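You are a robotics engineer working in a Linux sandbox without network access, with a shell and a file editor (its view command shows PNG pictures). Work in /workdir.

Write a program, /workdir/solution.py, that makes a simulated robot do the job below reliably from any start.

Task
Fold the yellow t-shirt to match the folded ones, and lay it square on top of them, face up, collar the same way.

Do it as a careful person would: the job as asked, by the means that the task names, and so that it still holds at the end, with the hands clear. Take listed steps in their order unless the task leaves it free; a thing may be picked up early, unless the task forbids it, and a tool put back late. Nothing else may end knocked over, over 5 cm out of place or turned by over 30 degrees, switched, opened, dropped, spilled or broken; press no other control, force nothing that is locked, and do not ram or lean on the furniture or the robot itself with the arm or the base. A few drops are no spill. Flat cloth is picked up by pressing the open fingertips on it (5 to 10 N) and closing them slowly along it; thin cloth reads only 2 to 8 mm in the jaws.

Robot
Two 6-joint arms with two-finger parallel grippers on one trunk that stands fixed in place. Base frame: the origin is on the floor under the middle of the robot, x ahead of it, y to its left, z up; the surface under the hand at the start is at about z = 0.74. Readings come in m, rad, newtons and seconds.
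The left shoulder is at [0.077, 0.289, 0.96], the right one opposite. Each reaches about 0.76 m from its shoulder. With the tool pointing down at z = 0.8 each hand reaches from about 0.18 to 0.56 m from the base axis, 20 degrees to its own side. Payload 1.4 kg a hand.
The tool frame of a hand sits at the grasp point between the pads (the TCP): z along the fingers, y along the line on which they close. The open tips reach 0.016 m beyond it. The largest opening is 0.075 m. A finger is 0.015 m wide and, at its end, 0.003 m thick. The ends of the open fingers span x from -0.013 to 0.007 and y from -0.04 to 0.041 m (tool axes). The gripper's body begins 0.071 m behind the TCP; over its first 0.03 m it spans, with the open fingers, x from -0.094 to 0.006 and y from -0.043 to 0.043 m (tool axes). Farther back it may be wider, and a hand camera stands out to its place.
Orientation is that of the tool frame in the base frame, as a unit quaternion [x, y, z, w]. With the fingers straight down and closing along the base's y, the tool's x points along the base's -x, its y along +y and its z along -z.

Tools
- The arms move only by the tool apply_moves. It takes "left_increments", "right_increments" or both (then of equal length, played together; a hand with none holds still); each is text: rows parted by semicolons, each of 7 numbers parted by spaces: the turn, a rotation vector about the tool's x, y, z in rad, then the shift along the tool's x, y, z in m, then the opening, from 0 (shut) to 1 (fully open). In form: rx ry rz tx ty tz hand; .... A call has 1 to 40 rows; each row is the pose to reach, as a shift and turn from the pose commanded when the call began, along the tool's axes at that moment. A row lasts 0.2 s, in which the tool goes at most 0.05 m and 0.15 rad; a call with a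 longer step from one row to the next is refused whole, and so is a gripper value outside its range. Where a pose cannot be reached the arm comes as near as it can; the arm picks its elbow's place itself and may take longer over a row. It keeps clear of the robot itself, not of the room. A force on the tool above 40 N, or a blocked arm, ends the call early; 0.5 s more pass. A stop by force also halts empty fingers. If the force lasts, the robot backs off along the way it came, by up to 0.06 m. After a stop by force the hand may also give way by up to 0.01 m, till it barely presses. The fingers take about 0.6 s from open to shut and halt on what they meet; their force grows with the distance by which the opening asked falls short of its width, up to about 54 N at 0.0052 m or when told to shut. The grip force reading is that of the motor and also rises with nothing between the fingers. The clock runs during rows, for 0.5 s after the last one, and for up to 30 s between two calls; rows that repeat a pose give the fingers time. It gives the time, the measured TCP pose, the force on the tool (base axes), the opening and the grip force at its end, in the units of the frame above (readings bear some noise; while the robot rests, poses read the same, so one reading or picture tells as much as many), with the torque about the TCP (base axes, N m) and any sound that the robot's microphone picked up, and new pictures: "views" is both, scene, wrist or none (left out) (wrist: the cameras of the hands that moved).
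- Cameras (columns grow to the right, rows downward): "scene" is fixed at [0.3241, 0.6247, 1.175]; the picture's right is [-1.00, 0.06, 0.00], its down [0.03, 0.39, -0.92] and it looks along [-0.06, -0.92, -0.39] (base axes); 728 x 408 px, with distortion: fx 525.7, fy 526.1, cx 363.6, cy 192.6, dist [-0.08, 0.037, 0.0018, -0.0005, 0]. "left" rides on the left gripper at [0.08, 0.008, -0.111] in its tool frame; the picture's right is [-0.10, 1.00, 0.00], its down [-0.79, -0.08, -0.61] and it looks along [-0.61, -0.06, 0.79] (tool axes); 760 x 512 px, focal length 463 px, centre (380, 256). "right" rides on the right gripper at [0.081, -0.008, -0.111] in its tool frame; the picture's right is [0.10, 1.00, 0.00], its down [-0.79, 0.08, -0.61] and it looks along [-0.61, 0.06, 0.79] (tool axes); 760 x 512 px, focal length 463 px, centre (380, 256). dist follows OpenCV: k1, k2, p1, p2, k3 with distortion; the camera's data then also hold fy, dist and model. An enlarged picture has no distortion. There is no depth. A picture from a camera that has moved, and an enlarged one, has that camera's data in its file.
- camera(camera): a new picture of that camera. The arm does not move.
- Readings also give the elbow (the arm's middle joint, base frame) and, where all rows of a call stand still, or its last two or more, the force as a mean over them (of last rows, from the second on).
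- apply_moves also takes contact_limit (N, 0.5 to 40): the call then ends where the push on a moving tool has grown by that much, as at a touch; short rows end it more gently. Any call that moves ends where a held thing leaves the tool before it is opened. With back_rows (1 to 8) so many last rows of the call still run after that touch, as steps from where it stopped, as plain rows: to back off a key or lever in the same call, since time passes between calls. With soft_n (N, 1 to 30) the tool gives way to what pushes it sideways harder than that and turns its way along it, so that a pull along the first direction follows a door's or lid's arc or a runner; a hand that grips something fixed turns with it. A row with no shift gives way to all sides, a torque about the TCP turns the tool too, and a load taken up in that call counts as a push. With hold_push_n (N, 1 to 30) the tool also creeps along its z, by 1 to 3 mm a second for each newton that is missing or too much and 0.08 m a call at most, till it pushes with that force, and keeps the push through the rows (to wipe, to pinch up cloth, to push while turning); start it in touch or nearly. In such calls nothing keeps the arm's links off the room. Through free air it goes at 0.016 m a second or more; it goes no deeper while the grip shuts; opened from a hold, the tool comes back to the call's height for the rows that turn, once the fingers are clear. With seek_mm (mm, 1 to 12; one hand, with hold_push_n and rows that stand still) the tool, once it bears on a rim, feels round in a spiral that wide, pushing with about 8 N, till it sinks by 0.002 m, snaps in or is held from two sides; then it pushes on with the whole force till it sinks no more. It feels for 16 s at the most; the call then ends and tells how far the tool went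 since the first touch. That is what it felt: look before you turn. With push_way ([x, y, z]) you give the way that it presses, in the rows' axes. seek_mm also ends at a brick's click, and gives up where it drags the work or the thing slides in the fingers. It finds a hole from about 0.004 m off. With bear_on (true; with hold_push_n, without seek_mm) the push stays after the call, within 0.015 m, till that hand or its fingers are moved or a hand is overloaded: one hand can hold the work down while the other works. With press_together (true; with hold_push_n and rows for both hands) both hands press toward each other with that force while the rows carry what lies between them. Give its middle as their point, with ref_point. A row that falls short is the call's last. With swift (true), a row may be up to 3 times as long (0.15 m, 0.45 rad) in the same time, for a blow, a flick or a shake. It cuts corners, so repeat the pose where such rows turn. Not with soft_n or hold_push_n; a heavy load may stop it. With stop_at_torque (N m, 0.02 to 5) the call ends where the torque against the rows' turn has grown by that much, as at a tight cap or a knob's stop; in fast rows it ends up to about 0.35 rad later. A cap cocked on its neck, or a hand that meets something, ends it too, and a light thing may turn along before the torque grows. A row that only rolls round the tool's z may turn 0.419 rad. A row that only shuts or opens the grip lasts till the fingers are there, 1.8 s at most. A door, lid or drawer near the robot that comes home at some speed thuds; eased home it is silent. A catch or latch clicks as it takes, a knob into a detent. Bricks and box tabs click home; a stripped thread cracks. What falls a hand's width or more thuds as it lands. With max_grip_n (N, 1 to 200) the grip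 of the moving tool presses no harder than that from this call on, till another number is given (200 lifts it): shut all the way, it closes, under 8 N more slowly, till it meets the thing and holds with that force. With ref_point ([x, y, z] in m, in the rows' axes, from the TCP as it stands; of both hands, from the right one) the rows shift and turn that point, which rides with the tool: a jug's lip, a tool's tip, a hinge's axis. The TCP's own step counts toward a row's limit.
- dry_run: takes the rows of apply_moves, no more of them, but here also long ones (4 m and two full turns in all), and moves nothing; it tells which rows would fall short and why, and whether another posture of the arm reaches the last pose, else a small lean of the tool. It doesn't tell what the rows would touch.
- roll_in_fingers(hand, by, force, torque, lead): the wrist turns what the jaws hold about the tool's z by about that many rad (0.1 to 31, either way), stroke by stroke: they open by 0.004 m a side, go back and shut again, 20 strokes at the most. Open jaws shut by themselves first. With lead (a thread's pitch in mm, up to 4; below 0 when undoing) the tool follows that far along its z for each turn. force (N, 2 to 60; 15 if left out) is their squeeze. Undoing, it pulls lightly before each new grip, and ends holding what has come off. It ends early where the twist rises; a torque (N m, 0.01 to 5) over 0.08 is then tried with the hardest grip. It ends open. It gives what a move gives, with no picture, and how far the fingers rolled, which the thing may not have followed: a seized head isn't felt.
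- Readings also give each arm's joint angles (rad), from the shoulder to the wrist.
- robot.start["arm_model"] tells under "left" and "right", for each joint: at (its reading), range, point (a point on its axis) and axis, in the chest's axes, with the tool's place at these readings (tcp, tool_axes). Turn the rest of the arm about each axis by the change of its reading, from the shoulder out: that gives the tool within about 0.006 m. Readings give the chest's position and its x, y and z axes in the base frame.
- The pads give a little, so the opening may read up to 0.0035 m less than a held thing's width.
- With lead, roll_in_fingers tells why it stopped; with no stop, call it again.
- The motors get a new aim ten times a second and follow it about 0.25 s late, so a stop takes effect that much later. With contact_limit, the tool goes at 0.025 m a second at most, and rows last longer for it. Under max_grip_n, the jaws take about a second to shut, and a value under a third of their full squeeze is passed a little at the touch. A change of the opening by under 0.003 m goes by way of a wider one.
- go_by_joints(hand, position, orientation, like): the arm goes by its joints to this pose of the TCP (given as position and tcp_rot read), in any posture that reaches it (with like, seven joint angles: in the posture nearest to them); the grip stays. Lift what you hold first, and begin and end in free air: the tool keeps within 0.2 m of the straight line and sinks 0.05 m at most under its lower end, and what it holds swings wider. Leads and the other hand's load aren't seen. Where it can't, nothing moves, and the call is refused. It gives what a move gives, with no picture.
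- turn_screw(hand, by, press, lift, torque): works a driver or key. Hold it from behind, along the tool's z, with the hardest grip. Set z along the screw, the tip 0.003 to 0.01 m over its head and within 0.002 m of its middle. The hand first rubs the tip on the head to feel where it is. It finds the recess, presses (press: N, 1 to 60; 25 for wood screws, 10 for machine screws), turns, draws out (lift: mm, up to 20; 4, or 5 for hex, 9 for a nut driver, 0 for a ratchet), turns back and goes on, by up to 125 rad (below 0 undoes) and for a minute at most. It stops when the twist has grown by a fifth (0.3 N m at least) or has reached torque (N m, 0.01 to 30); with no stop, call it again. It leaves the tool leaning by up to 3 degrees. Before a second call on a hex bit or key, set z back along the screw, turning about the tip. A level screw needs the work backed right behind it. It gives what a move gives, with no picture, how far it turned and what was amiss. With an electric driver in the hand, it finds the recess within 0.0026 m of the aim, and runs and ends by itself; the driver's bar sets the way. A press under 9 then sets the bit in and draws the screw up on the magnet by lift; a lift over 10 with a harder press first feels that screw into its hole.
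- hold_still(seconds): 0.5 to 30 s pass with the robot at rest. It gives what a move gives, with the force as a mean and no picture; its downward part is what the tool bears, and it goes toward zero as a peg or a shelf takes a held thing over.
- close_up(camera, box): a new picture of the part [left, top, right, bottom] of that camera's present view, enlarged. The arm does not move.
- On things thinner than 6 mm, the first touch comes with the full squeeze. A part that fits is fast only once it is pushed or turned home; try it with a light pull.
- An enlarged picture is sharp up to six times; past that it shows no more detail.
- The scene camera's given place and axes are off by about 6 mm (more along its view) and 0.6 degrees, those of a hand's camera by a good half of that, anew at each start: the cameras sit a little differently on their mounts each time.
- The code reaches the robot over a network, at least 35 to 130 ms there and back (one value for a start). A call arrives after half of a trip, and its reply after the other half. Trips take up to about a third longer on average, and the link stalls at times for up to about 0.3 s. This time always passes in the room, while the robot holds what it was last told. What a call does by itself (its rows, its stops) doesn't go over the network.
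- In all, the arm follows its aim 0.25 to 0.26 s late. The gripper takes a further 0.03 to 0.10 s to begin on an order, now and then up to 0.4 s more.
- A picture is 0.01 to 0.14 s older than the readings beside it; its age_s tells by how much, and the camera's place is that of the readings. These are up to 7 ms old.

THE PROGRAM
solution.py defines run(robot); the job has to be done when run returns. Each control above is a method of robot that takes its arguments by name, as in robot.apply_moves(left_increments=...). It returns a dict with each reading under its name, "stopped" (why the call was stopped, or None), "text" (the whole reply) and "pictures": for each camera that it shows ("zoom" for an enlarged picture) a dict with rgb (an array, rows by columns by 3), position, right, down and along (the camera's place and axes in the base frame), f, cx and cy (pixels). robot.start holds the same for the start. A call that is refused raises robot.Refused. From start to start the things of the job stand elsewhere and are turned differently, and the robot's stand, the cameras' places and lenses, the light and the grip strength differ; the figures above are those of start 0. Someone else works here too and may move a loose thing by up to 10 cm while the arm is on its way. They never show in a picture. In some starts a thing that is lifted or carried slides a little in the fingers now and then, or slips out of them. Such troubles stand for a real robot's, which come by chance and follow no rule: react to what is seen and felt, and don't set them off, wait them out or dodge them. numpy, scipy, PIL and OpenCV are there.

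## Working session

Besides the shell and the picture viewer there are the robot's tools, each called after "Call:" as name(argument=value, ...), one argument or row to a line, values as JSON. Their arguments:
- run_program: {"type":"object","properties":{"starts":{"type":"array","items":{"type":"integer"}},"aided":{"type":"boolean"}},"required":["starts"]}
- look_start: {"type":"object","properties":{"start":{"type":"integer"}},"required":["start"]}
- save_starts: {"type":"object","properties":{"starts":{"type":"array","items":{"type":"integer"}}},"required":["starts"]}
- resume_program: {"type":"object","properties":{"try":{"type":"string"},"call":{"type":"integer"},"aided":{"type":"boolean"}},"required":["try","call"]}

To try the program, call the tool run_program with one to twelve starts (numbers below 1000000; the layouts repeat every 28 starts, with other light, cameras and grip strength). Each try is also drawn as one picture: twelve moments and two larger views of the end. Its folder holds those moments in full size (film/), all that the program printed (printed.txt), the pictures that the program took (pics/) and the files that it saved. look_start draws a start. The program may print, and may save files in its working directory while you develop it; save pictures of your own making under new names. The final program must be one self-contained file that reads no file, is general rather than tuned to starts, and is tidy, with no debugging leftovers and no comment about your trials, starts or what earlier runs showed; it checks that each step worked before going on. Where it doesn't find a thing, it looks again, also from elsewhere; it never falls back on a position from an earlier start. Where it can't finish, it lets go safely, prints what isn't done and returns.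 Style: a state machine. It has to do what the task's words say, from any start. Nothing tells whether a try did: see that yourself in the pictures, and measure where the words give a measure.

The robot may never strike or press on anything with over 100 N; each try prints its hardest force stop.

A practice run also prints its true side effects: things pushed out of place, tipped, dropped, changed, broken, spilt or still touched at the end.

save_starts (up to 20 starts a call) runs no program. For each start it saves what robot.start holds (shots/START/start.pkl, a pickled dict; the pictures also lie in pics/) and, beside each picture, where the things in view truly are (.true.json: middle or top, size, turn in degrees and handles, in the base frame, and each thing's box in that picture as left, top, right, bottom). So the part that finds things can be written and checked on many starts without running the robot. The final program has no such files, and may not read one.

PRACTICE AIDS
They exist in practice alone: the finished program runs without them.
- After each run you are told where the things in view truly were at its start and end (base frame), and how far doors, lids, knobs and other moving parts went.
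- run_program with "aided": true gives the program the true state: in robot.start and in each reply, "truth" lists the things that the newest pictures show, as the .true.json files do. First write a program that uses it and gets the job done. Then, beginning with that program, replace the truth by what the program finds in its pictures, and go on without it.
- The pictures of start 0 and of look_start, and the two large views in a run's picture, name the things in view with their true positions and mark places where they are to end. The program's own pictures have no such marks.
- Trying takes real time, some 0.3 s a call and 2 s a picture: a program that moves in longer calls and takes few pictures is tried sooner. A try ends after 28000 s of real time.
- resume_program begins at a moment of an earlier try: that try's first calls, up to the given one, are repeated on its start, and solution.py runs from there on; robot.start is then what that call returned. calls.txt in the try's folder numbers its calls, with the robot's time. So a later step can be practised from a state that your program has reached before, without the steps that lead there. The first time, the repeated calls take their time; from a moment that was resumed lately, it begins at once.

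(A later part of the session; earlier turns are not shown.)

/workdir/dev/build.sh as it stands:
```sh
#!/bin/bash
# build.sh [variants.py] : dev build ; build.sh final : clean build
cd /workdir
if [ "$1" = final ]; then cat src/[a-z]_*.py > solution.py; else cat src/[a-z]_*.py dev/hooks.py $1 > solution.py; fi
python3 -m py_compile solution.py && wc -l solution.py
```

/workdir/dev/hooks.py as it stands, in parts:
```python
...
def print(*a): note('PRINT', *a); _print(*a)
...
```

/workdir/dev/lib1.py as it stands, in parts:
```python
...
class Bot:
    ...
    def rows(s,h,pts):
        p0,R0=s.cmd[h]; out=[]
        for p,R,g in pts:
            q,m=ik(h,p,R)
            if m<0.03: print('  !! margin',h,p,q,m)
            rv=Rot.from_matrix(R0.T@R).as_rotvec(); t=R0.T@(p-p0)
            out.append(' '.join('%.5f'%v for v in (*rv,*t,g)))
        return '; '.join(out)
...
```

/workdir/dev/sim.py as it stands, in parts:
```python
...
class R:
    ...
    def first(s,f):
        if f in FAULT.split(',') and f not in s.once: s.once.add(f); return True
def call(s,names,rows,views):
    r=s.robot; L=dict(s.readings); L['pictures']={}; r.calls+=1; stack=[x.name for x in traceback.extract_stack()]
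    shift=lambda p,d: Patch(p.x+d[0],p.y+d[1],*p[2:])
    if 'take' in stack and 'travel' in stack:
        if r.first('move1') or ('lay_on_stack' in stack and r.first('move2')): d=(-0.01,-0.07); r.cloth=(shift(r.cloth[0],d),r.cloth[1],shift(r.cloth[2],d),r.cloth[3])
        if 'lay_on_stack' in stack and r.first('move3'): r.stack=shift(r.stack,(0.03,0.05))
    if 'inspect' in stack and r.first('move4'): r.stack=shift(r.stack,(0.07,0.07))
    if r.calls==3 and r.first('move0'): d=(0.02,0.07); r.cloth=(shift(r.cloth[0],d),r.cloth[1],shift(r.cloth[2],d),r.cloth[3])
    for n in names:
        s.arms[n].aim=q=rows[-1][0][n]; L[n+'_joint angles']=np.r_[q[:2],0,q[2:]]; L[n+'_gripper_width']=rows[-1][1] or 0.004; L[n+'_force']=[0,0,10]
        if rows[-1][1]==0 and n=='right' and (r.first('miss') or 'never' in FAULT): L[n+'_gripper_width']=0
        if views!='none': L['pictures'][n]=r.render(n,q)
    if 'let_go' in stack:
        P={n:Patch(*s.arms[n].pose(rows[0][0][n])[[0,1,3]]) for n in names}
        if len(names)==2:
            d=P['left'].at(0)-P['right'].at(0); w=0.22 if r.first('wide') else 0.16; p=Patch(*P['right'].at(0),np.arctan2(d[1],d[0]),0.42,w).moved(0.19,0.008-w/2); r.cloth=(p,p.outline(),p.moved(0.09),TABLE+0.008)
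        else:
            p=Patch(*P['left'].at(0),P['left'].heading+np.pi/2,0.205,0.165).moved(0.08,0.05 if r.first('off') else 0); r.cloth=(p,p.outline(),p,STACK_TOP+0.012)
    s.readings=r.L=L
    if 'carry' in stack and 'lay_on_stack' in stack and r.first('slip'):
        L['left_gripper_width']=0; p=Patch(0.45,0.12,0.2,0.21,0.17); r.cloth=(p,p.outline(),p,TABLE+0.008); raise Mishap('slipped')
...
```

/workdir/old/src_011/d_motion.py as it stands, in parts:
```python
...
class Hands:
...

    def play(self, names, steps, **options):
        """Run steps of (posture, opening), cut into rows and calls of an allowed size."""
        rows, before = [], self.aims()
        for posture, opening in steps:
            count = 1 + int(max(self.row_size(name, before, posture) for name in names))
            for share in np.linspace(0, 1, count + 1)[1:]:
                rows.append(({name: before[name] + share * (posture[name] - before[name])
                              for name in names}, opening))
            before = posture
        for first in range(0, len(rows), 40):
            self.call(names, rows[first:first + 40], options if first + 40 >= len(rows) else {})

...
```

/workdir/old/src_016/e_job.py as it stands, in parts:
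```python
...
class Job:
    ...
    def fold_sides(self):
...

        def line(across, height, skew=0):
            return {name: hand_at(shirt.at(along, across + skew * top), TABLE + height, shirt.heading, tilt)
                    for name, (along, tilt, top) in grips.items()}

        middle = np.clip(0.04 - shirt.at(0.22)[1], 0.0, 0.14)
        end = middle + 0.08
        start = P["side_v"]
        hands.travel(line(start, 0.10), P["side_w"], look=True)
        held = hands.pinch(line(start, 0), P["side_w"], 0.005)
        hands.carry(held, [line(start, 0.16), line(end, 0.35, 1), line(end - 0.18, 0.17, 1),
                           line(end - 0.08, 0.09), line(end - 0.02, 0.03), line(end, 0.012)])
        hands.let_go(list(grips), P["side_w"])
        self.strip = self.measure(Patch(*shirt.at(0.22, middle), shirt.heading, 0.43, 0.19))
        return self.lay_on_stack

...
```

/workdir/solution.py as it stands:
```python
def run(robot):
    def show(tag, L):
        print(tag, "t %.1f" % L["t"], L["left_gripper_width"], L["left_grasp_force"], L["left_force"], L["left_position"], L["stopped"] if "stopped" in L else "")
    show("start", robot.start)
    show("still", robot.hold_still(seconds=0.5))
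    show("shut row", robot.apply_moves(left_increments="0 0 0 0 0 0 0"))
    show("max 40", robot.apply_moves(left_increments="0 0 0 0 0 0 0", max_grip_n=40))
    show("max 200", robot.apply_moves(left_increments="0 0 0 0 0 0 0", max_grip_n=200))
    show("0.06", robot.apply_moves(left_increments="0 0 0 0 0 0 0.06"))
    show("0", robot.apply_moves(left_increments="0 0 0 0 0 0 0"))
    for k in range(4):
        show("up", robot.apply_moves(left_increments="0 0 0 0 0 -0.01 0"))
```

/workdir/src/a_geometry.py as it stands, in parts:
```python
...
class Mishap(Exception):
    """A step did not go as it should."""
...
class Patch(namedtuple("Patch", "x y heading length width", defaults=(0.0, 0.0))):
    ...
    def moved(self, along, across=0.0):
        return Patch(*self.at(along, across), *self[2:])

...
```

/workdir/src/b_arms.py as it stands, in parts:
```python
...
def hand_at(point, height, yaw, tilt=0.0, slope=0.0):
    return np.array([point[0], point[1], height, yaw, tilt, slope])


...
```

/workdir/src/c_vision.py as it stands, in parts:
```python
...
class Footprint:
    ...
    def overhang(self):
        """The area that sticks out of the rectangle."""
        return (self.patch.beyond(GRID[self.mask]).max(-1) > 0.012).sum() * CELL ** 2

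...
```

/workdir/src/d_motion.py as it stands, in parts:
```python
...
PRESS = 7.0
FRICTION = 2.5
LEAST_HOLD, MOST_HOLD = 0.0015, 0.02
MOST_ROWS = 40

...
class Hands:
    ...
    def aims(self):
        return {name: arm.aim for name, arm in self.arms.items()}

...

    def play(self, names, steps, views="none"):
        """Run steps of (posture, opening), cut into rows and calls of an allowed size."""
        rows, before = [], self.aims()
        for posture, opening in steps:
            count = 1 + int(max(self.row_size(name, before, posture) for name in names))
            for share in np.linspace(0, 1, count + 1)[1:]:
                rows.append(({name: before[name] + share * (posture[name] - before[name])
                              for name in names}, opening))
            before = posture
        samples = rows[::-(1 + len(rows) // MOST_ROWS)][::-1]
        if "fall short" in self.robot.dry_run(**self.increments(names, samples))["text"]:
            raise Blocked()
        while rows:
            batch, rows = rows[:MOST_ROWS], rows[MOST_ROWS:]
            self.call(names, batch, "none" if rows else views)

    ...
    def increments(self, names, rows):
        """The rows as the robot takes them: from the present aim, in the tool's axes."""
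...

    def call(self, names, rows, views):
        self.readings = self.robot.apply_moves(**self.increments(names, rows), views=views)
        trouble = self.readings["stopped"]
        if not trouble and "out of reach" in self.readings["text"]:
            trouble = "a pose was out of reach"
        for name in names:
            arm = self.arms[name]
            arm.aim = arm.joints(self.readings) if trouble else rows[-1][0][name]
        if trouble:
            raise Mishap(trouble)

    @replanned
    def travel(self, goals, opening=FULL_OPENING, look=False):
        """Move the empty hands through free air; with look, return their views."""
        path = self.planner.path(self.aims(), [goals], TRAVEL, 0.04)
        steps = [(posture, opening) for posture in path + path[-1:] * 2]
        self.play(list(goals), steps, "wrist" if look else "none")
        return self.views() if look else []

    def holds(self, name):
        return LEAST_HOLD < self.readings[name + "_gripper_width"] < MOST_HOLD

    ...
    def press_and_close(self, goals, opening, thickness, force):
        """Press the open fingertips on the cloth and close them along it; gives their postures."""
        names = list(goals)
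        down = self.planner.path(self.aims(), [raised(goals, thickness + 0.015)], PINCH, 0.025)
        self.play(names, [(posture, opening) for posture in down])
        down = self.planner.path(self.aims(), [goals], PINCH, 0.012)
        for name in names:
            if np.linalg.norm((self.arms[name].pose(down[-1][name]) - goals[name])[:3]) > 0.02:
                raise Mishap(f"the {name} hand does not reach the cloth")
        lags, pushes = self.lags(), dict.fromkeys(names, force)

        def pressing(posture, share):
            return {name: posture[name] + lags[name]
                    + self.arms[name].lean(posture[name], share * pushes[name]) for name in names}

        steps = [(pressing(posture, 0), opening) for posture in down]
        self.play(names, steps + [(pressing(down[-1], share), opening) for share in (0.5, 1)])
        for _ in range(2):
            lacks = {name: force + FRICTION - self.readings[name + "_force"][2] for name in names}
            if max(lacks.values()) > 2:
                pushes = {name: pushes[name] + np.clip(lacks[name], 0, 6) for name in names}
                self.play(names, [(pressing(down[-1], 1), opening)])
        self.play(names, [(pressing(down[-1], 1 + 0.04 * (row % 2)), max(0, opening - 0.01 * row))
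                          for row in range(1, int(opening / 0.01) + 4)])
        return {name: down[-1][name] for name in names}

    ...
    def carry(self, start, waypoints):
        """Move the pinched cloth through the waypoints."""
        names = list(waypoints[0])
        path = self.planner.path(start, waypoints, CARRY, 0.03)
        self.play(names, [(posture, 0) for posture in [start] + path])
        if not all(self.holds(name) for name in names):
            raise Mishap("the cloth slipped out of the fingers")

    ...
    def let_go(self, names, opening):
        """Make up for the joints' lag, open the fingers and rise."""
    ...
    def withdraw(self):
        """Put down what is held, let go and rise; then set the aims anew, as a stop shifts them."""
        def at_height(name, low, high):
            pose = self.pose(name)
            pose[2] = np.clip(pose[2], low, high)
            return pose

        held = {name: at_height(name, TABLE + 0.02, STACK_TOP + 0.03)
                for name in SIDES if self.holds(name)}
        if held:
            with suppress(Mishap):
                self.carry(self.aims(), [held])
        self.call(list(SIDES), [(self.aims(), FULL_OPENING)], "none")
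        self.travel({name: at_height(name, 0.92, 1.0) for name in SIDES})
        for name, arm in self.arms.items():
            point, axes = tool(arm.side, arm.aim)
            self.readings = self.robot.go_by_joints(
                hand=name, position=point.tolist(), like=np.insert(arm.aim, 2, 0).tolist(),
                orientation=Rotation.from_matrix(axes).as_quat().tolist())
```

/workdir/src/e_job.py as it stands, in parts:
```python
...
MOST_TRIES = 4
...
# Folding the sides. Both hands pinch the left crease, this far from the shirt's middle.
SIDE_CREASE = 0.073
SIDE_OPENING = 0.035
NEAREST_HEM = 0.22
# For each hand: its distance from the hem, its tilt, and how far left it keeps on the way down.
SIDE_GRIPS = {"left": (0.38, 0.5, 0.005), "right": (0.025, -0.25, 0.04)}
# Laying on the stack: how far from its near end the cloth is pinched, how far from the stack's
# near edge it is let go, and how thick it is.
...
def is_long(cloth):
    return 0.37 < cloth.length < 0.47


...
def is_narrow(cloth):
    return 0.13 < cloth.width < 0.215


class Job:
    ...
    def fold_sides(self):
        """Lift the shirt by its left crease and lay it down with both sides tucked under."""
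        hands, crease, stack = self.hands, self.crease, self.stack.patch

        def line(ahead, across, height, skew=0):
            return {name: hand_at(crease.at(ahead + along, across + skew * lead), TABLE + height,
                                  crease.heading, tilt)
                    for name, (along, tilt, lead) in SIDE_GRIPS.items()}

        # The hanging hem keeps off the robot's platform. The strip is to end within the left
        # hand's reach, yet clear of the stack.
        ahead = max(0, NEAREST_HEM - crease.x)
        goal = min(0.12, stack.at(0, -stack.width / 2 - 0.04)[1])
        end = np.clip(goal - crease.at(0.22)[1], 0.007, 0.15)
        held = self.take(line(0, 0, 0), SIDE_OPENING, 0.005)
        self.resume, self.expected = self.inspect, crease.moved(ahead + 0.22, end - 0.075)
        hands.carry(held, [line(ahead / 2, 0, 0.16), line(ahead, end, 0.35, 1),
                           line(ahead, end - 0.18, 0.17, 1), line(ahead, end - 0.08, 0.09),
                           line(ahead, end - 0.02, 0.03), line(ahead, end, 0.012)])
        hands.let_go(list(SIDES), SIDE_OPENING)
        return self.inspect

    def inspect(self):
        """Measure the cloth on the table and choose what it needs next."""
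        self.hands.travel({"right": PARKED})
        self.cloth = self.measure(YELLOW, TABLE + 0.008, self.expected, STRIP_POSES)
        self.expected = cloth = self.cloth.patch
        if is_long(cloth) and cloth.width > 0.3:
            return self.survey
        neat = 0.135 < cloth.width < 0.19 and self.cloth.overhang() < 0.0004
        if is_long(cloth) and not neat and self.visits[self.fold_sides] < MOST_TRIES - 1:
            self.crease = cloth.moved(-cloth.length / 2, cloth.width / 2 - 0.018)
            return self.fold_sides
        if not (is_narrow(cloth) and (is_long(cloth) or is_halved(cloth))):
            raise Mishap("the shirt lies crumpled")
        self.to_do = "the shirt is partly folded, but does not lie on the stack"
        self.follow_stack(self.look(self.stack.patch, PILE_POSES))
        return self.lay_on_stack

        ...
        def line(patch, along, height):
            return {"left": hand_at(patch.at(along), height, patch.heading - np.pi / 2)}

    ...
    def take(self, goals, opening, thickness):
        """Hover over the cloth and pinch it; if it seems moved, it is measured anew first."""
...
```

Call:
resume_program(
  try="017_start2033",
  call=52,
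)

```text
start 2033: the program ran to its end; ended at 99 s after 10 calls; force stops 0; side effects: turtle tee is still touched; picture: runs/019_start2033/film.png
truly, at the start (base frame, m): yellow t-shirt middle [0.433, 0.01, 0.742]; folded teal t-shirt middle [0.457, 0.415, 0.771], turned -98.0 degrees; folded orange t-shirt middle [0.466, 0.411, 0.75], turned -101.0 degrees
truly, at the end (base frame, m): yellow t-shirt middle [0.417, 0.047, 0.749]; folded teal t-shirt middle [0.457, 0.415, 0.771], turned -98.0 degrees; folded orange t-shirt middle [0.466, 0.411, 0.75], turned -101.0 degrees
truly, parts that move: door lever turns from 0 (shut) to 40 (open) degrees: -0 at the start, -0 to -0 on the way, -0 at the end
start t 89.2 0.0089 6.8 [-1.6, -0.2, 9.2] [0.4033, 0.0401, 0.7578] None
still t 90.3 0.0089 6.8 [-0.3, -0.3, 9.6] [0.4033, 0.0401, 0.7577] None
shut row t 91.2 0.0089 7.6 [-0.2, -0.7, 9.6] [0.4033, 0.0401, 0.7577] None
max 40 t 92.0 0.0055 45.1 [-2.6, 2.9, 10.2] [0.4028, 0.04, 0.7577] None
max 200 t 92.8 0.0055 45.6 [-2.2, 2.3, 10.2] [0.4028, 0.0399, 0.7577] None
0.06 t 94.2 0.007 14.0 [-0.5, 2.1, 9.2] [0.4029, 0.04, 0.7577] None
0 t 95.2 0.0054 49.7 [-2.8, 1.7, 10.2] [0.4028, 0.0399, 0.7577] None
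up t 96.0 0.0054 49.6 [-2.0, 0.6, 6.1] [0.403, 0.0405, 0.7583] None
up t 96.9 0.0054 49.6 [-0.5, -0.8, 3.0] [0.4025, 0.0411, 0.7588] None
up t 97.7 0.0053 50.0 [0.6, -0.1, 1.3] [0.4019, 0.0422, 0.7599] None
up t 98.5 0.0053 50.4 [0.3, -1.2, -2.5] [0.3967, 0.0472, 0.7611] None
```

```bash
cd /workdir && python3 - <<'EOF'
p='src/d_motion.py'; s=open(p).read()
s=s.replace('''LEAST_HOLD, MOST_HOLD = 0.0015, 0.02
''','''SQUEEZE = 45
# Openings of the shut jaws: on any cloth, on the shirt's front and back together, at the most.
LEAST_HOLD, FULL_HOLD, MOST_HOLD = 0.001, 0.0021, 0.02
''')
s=s.replace('''    def play(self, names, steps, views="none"):''','''    def play(self, names, steps, **options):''')
s=s.replace('''            self.call(names, batch, "none" if rows else views)''','''            self.call(names, batch, **({} if rows else options))''')
s=s.replace('''    def call(self, names, rows, views):
        self.readings = self.robot.apply_moves(**self.increments(names, rows), views=views)''','''    def call(self, names, rows, views="none", **options):
        self.readings = self.robot.apply_moves(**self.increments(names, rows), views=views,
                                               **options)''')
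s=s.replace('''self.play(list(goals), steps, "wrist" if look else "none")''','''self.play(list(goals), steps, views="wrist" if look else "none")''')
s=s.replace('''[(self.aims(), FULL_OPENING)], "none")''','''[(self.aims(), FULL_OPENING)])''')
a=s.index('    def holds(self'); b=s.index('    @replanned\n    def press_and_close')
s=s[:a]+'''    def holds(self, name, least=LEAST_HOLD):
        return least < self.readings[name + "_gripper_width"] < MOST_HOLD

    def pinch(self, goals, opening, thickness):
        """Pinch up the cloth at the goals; a hand that misses a layer tries again, harder."""
        held, missed = self.aims(), goals
        for force in (PRESS, PRESS + 1.5, PRESS + 3):
            held.update(self.press_and_close(missed, opening, thickness, force))
            missed = {name: goals[name] for name in goals if not self.holds(name, FULL_HOLD)}
            if not missed:
                break
        if not all(self.holds(name) for name in goals):
            raise Mishap("the fingers do not catch the cloth")
        return held

'''+s[b:]
s=s.replace('''                          for row in range(1, int(opening / 0.01) + 4)])
''','''                          for row in range(1, int(opening / 0.01) + 4)], max_grip_n=200)
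        self.call(names, [(self.aims(), 0)], max_grip_n=SQUEEZE)
''')
open(p,'w').write(s)

p='src/e_job.py'; s=open(p).read()
a=s.index('        def line(ahead, across'); b=s.index('        hands.let_go(list(SIDES)')
s=s[:a]+'''        def line(across, height, skew=0):
            return {name: hand_at(crease.at(max(along, NEAREST_PINCH - crease.x),
                                            across + skew * lead),
                                  TABLE + height, crease.heading, tilt)
                    for name, (along, tilt, lead) in SIDE_GRIPS.items()}

        # The strip is to end within the left hand's reach, yet clear of the stack.
        goal = min(0.12, stack.at(0, -stack.width / 2 - 0.04)[1])
        end = np.clip(goal - crease.at(0.22)[1], 0.007, 0.15)
        held = self.take(line(0, 0), SIDE_OPENING, 0.005)
        self.resume, self.expected = self.inspect, crease.moved(0.22, end - SIDE_CREASE)
        hands.carry(held, [line(0, 0.16), line(end, 0.35, 1), line(end - 0.18, 0.17, 1),
                           line(end - 0.08, 0.09), line(end - 0.02, 0.03), line(end, 0.012)])
'''+s[b:]
s=s.replace("NEAREST_HEM = 0.22\n","")
s=s.replace("SIDE_CREASE = 0.073","SIDE_CREASE = 0.071")
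s=s.replace('''SIDE_GRIPS = {"left": (0.38, 0.5, 0.005), "right": (0.025, -0.25, 0.04)}
''','''SIDE_GRIPS = {"left": (0.38, 0.5, 0.013), "right": (0.025, -0.25, 0.05)}
# Nearer the robot than this a hand must tilt so far that it would catch one layer only.
NEAREST_PINCH = 0.225
''')
s=s.replace('''        neat = 0.135 < cloth.width < 0.19 and self.cloth.overhang() < 0.0004
        if is_long(cloth) and not neat and self.visits[self.fold_sides] < MOST_TRIES - 1:
            self.crease = cloth.moved(-cloth.length / 2, cloth.width / 2 - 0.018)
''','''        tucked = is_narrow(cloth) and self.cloth.overhang() < 0.002
        if is_long(cloth) and not tucked and self.visits[self.fold_sides] < MOST_TRIES - 1:
            self.crease = cloth.moved(-cloth.length / 2, cloth.width / 2 - 0.01)
''')
open(p,'w').write(s)
p='dev/sim.py'; s=open(p).read()
s=s.replace("def call(s,names,rows,views):","def call(s,names,rows,views='none',**o):")
s=s.replace("if rows[-1][1]==0 and n=='right' and (r.first('miss')","if rows[-1][1]==0 and n=='right' and ((o.get('max_grip_n')==SQUEEZE and r.first('miss'))")
s=s.replace(".moved(0.08,0.05 if",".moved(0.08 if r.cloth[0].length>0.3 else 0.054,0.05 if")
open(p,'w').write(s)
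EOF
export OMP_NUM_THREADS=1; python3 dev/sim.py 15 26 11 & F=miss,off python3 dev/sim.py 12 1; wait; dev/build.sh; python3 -c "print([2184+l for l in (15,26,11,12,10,14,20,24,27,13)],[2212+15,2212+10])"
```

```text
Done: the shirt lies folded on the stack.
15 28s calls 33 rows 283 survey fold_sides inspect lay_on_stack check off [ 0.007 -0.001] 
    fold_sides/carry c0 p0 a33 j11
Done: the shirt lies folded on the stack.
12 32s calls 47 rows 358 survey fold_sides inspect lay_on_stack check lay_on_stack check off [ 0.007 -0.001] 
    fold_sides/carry c0 p0 a35 j12
Done: the shirt lies folded on the stack.
26 28s calls 33 rows 281 survey fold_sides inspect lay_on_stack check off [0.007 0.003] 
    fold_sides/carry c0 p0 a37 j10
Done: the shirt lies folded on the stack.
1 32s calls 47 rows 359 survey fold_sides inspect lay_on_stack check lay_on_stack check off [0.007 0.   ] 
    fold_sides/take/pinch/press_and_close c5 p1 a9 j8; fold_sides/carry c0 p0 a35 j9
Done: the shirt lies folded on the stack.
11 24s calls 33 rows 276 survey fold_sides inspect lay_on_stack check off [ 0.007 -0.   ] 
    fold_sides/carry c0 p0 a35 j13
931 solution.py
[2199, 2210, 2195, 2196, 2194, 2198, 2204, 2208, 2211, 2197] [2227, 2222]
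```

```bash
cd /workdir && ls && wc -l src/*.py solution.py && cat src/e_job.py
```

```text
__pycache__
dev
old
pics
runs
shots
solution.py
src
start0
  107 src/a_geometry.py
  151 src/b_arms.py
  195 src/c_vision.py
  187 src/d_motion.py
  211 src/e_job.py
  931 solution.py
 1782 total
# ---------------------------------------------------------------- the job

MOST_TRIES = 4
WORKPLACE = Patch(0.4, 0.0, 0.0)
PARKED = hand_at((0.33, -0.2), 0.94, 0.6)

# Where the left hand looks at a thing from: along and across it, height, yaw, tilt and slope.
# The right hand mirrors them.
SEARCH_POSES = ((-0.1, 0.36, 0.98, 0.2, 0, 0), (-0.1, 0.3, 0.98, -1.2, 0, 0),
                (-0.1, 0.13, 0.98, 0, 0, 0))
SHIRT_POSES = ((0.02, 0.12, 0.94, 0, 0, 0), (0.11, 0.25, 0.92, -1.2, 0, 0),
               (0.3, 0.2, 0.95, -1.3, 0, 0.2), (0.23, 0.15, 0.87, -0.35, 0.35, 0),
               (0.1, 0.15, 0.92, 0.45, 0, 0))
STRIP_POSES = ((0.1, 0.15, 0.95, -1.3, 0, 0), (-0.18, 0.15, 0.95, -1.4, 0, 0),
               (-0.14, 0, 0.95, 0, 0, 0), (0, 0, 0.95, 0, 0, 0))
PILE_POSES = ((-0.09, 0, 0.97, 0, 0, 0), (0.02, 0, 0.97, 0, 0, 0), (-0.03, 0.1, 0.97, -1.4, 0, 0))

# Folding the sides. Both hands pinch the left crease, this far from the shirt's middle.
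SIDE_CREASE = 0.071
SIDE_OPENING = 0.035
# For each hand: its distance from the hem, its tilt, and how far left it keeps on the way down.
SIDE_GRIPS = {"left": (0.38, 0.5, 0.013), "right": (0.025, -0.25, 0.05)}
# Nearer the robot than this a hand must tilt so far that it would catch one layer only.
NEAREST_PINCH = 0.225
# Laying on the stack: how far from its near end the cloth is pinched, how far from the stack's
# near edge it is let go, and how thick it is.
STRIP_GRIP = (0.205, 0.03, 0.015)
PACKET_GRIP = (0.03, 0.056, 0.035)


def is_long(cloth):
    return 0.37 < cloth.length < 0.47


def is_halved(cloth):
    return 0.16 < cloth.length < 0.26


def is_narrow(cloth):
    return 0.13 < cloth.width < 0.215


class Job:
    """The states; each one returns the next, and the last one None."""

    def __init__(self, robot):
        self.hands = Hands(robot)
        self.visits = Counter()
        self.resume = self.survey
        self.to_do = "the shirt is neither folded nor on the stack"
        self.cloth = self.stack = self.pattern = self.crease = self.expected = None
        self.doubted = np.zeros(2)

    def survey(self):
        """Find the flat shirt, calibrate the arms on it, and find the stack."""
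        hands = self.hands
        views = hands.views() or self.look(WORKPLACE, SEARCH_POSES, SIDES)
        rough = calibrate(hands.arms, views, Footprint(views, YELLOW, TABLE).as_shirt())
        views += self.look(rough, SHIRT_POSES, SIDES)
        shirt = calibrate(hands.arms, views, rough)
        hands.planner.wall = shirt.at(0.46)[0]
        self.cloth = Footprint(views, YELLOW, TABLE + 0.003)
        self.pattern, self.crease = chest_print(views, shirt), shirt.moved(0, SIDE_CREASE)
        self.stack = self.measure(TEAL, STACK_TOP - 0.008, self.spot(TEAL, views), PILE_POSES)
        hands.planner.stack = self.stack.patch
        return self.fold_sides

    def fold_sides(self):
        """Lift the shirt by its left crease and lay it down with both sides tucked under."""
        hands, crease, stack = self.hands, self.crease, self.stack.patch

        def line(across, height, skew=0):
            return {name: hand_at(crease.at(max(along, NEAREST_PINCH - crease.x),
                                            across + skew * lead),
                                  TABLE + height, crease.heading, tilt)
                    for name, (along, tilt, lead) in SIDE_GRIPS.items()}

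        # The strip is to end within the left hand's reach, yet clear of the stack.
        goal = min(0.12, stack.at(0, -stack.width / 2 - 0.04)[1])
        end = np.clip(goal - crease.at(0.22)[1], 0.007, 0.15)
        held = self.take(line(0, 0), SIDE_OPENING, 0.005)
        self.resume, self.expected = self.inspect, crease.moved(0.22, end - SIDE_CREASE)
        hands.carry(held, [line(0, 0.16), line(end, 0.35, 1), line(end - 0.18, 0.17, 1),
                           line(end - 0.08, 0.09), line(end - 0.02, 0.03), line(end, 0.012)])
        hands.let_go(list(SIDES), SIDE_OPENING)
        return self.inspect

    def inspect(self):
        """Measure the cloth on the table and choose what it needs next."""
        self.hands.travel({"right": PARKED})
        self.cloth = self.measure(YELLOW, TABLE + 0.008, self.expected, STRIP_POSES)
        self.expected = cloth = self.cloth.patch
        if is_long(cloth) and cloth.width > 0.3:
            return self.survey
        tucked = is_narrow(cloth) and self.cloth.overhang() < 0.002
        if is_long(cloth) and not tucked and self.visits[self.fold_sides] < MOST_TRIES - 1:
            self.crease = cloth.moved(-cloth.length / 2, cloth.width / 2 - 0.01)
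            return self.fold_sides
        if not (is_narrow(cloth) and (is_long(cloth) or is_halved(cloth))):
            raise Mishap("the shirt lies crumpled")
        self.to_do = "the shirt is partly folded, but does not lie on the stack"
        self.follow_stack(self.look(self.stack.patch, PILE_POSES))
        return self.lay_on_stack

    def lay_on_stack(self):
        """Lift the cloth by its cross crease, so that it hangs halved; draw it onto the stack."""
        hands, cloth, stack = self.hands, self.cloth.patch, self.stack.patch
        crease, roll, thickness = STRIP_GRIP if is_long(cloth) else PACKET_GRIP
        crease -= cloth.length / 2
        grip = cloth.moved(crease, self.cloth.middle_at(crease) + 0.004)
        end = stack.moved(roll - stack.length / 2)
        floor = STACK_TOP if stack.covers(grip.at(0)) else TABLE

        def line(patch, along, height):
            return {"left": hand_at(patch.at(along), height, patch.heading - np.pi / 2)}

        held = self.take(line(grip, 0, floor), FULL_OPENING, thickness)
        hands.carry(held, [line(grip, 0, floor + 0.12), line(grip, 0.03, STACK_TOP + 0.24),
                           line(end, 0.25, STACK_TOP + 0.24), line(end, 0.035, STACK_TOP + 0.045),
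                           line(end, 0, STACK_TOP + 0.015)])
        hands.let_go(["left"], 0.04)
        return self.check

    def check(self):
        """See whether the shirt lies square on the stack with its print up and upright."""
        self.cloth = self.measure(YELLOW, STACK_TOP + 0.012, self.stack.patch, PILE_POSES)
        self.follow_stack(self.cloth.views)
        self.expected = cloth = self.cloth.patch
        stack = self.stack.patch
        if not (is_narrow(cloth) and is_halved(cloth) and stack.covers(cloth.at(0))):
            self.to_do = "the shirt does not lie folded on the stack"
            return self.inspect
        offset = np.linalg.norm(cloth.at(0) - stack.at(0))
        if offset > 0.03 or abs(cloth.heading - stack.heading) > np.radians(12):
            self.to_do = "the folded shirt does not lie square on the stack"
            return self.lay_on_stack
        if likeness(self.pattern, self.cloth.views, stack, STACK_TOP + 0.028) < 0.3:
            self.to_do = "the shirt on the stack does not show its front smooth and upright"
            return self.lay_on_stack
        return None

    def recover(self):
        """Free the hands after a mishap and go back to looking."""
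        self.hands.withdraw()
        return self.resume

    def look(self, patch, poses, names=("left",)):
        """The views of these hands from poses about the patch."""
        views = []
        for along, across, height, yaw, tilt, slope in poses:
            goals = {name: hand_at(patch.at(along, side * across), height,
                                   patch.heading + side * yaw, tilt, side * slope)
                     for name, side in SIDES.items() if name in names}
            views += self.hands.travel(goals, look=True)
        return views

    def spot(self, colour, views):
        """Roughly where a thing is: by these views, else by a search of the table."""
        with suppress(Unseen):
            return Footprint(views, colour, TABLE + 0.02).patch
        return Footprint(self.look(WORKPLACE, SEARCH_POSES, SIDES), colour, TABLE + 0.02).patch

    def measure(self, colour, height, patch, poses):
        """Look at a thing, again from elsewhere if need be, until its whole edge is seen."""
        views = []
        for _ in range(3):
            views += self.look(patch, poses)
            with suppress(Unseen):
                footprint = Footprint(views, colour, height, patch.heading)
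                if footprint.whole:
                    return footprint
            views += self.look(WORKPLACE, SEARCH_POSES, SIDES)
            patch = Footprint(views, colour, height, patch.heading).patch
            self.hands.travel({"right": PARKED})
        raise Unseen(f"the {NAMES[colour]} is not in full view")

    def follow_stack(self, views):
        """If the stack has been moved, find it anew by the part of its edge that shows."""
        known = self.stack.patch
        if self.stack.has_moved(views):
            seen = Footprint(views, TEAL, self.stack.height, known.heading)
            views = self.look(seen.fit(known, known.outline())[0], PILE_POSES)
            self.stack = Footprint(views, TEAL, self.stack.height, known.heading)
            self.stack.patch = self.hands.planner.stack = self.stack.fit(known, known.outline())[0]

    def take(self, goals, opening, thickness):
        """Hover over the cloth and pinch it; if it seems moved, it is measured anew first."""
        views = self.hands.travel(raised(goals, 0.1), opening, look=True)
        place = self.cloth.patch.at(0)
        if self.cloth.has_moved(views) and np.linalg.norm(place - self.doubted) > 0.01:
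            self.doubted = place
            raise Mishap("the shirt seems to have been moved")
        return self.hands.pinch(goals, opening, thickness)


def run(robot):
    job = Job(robot)
    state = job.survey
    while state and job.visits[state] < MOST_TRIES:
        job.visits[state] += 1
        try:
            state = state()
        except (Mishap, robot.Refused) as mishap:
            print(f"{state.__name__}: {mishap}")
            state = job.recover
    if state:
        with suppress(Mishap, robot.Refused):
            job.hands.withdraw()
        print(f"Not done: {job.to_do}.")
    else:
        print("Done: the shirt lies folded on the stack.")
```

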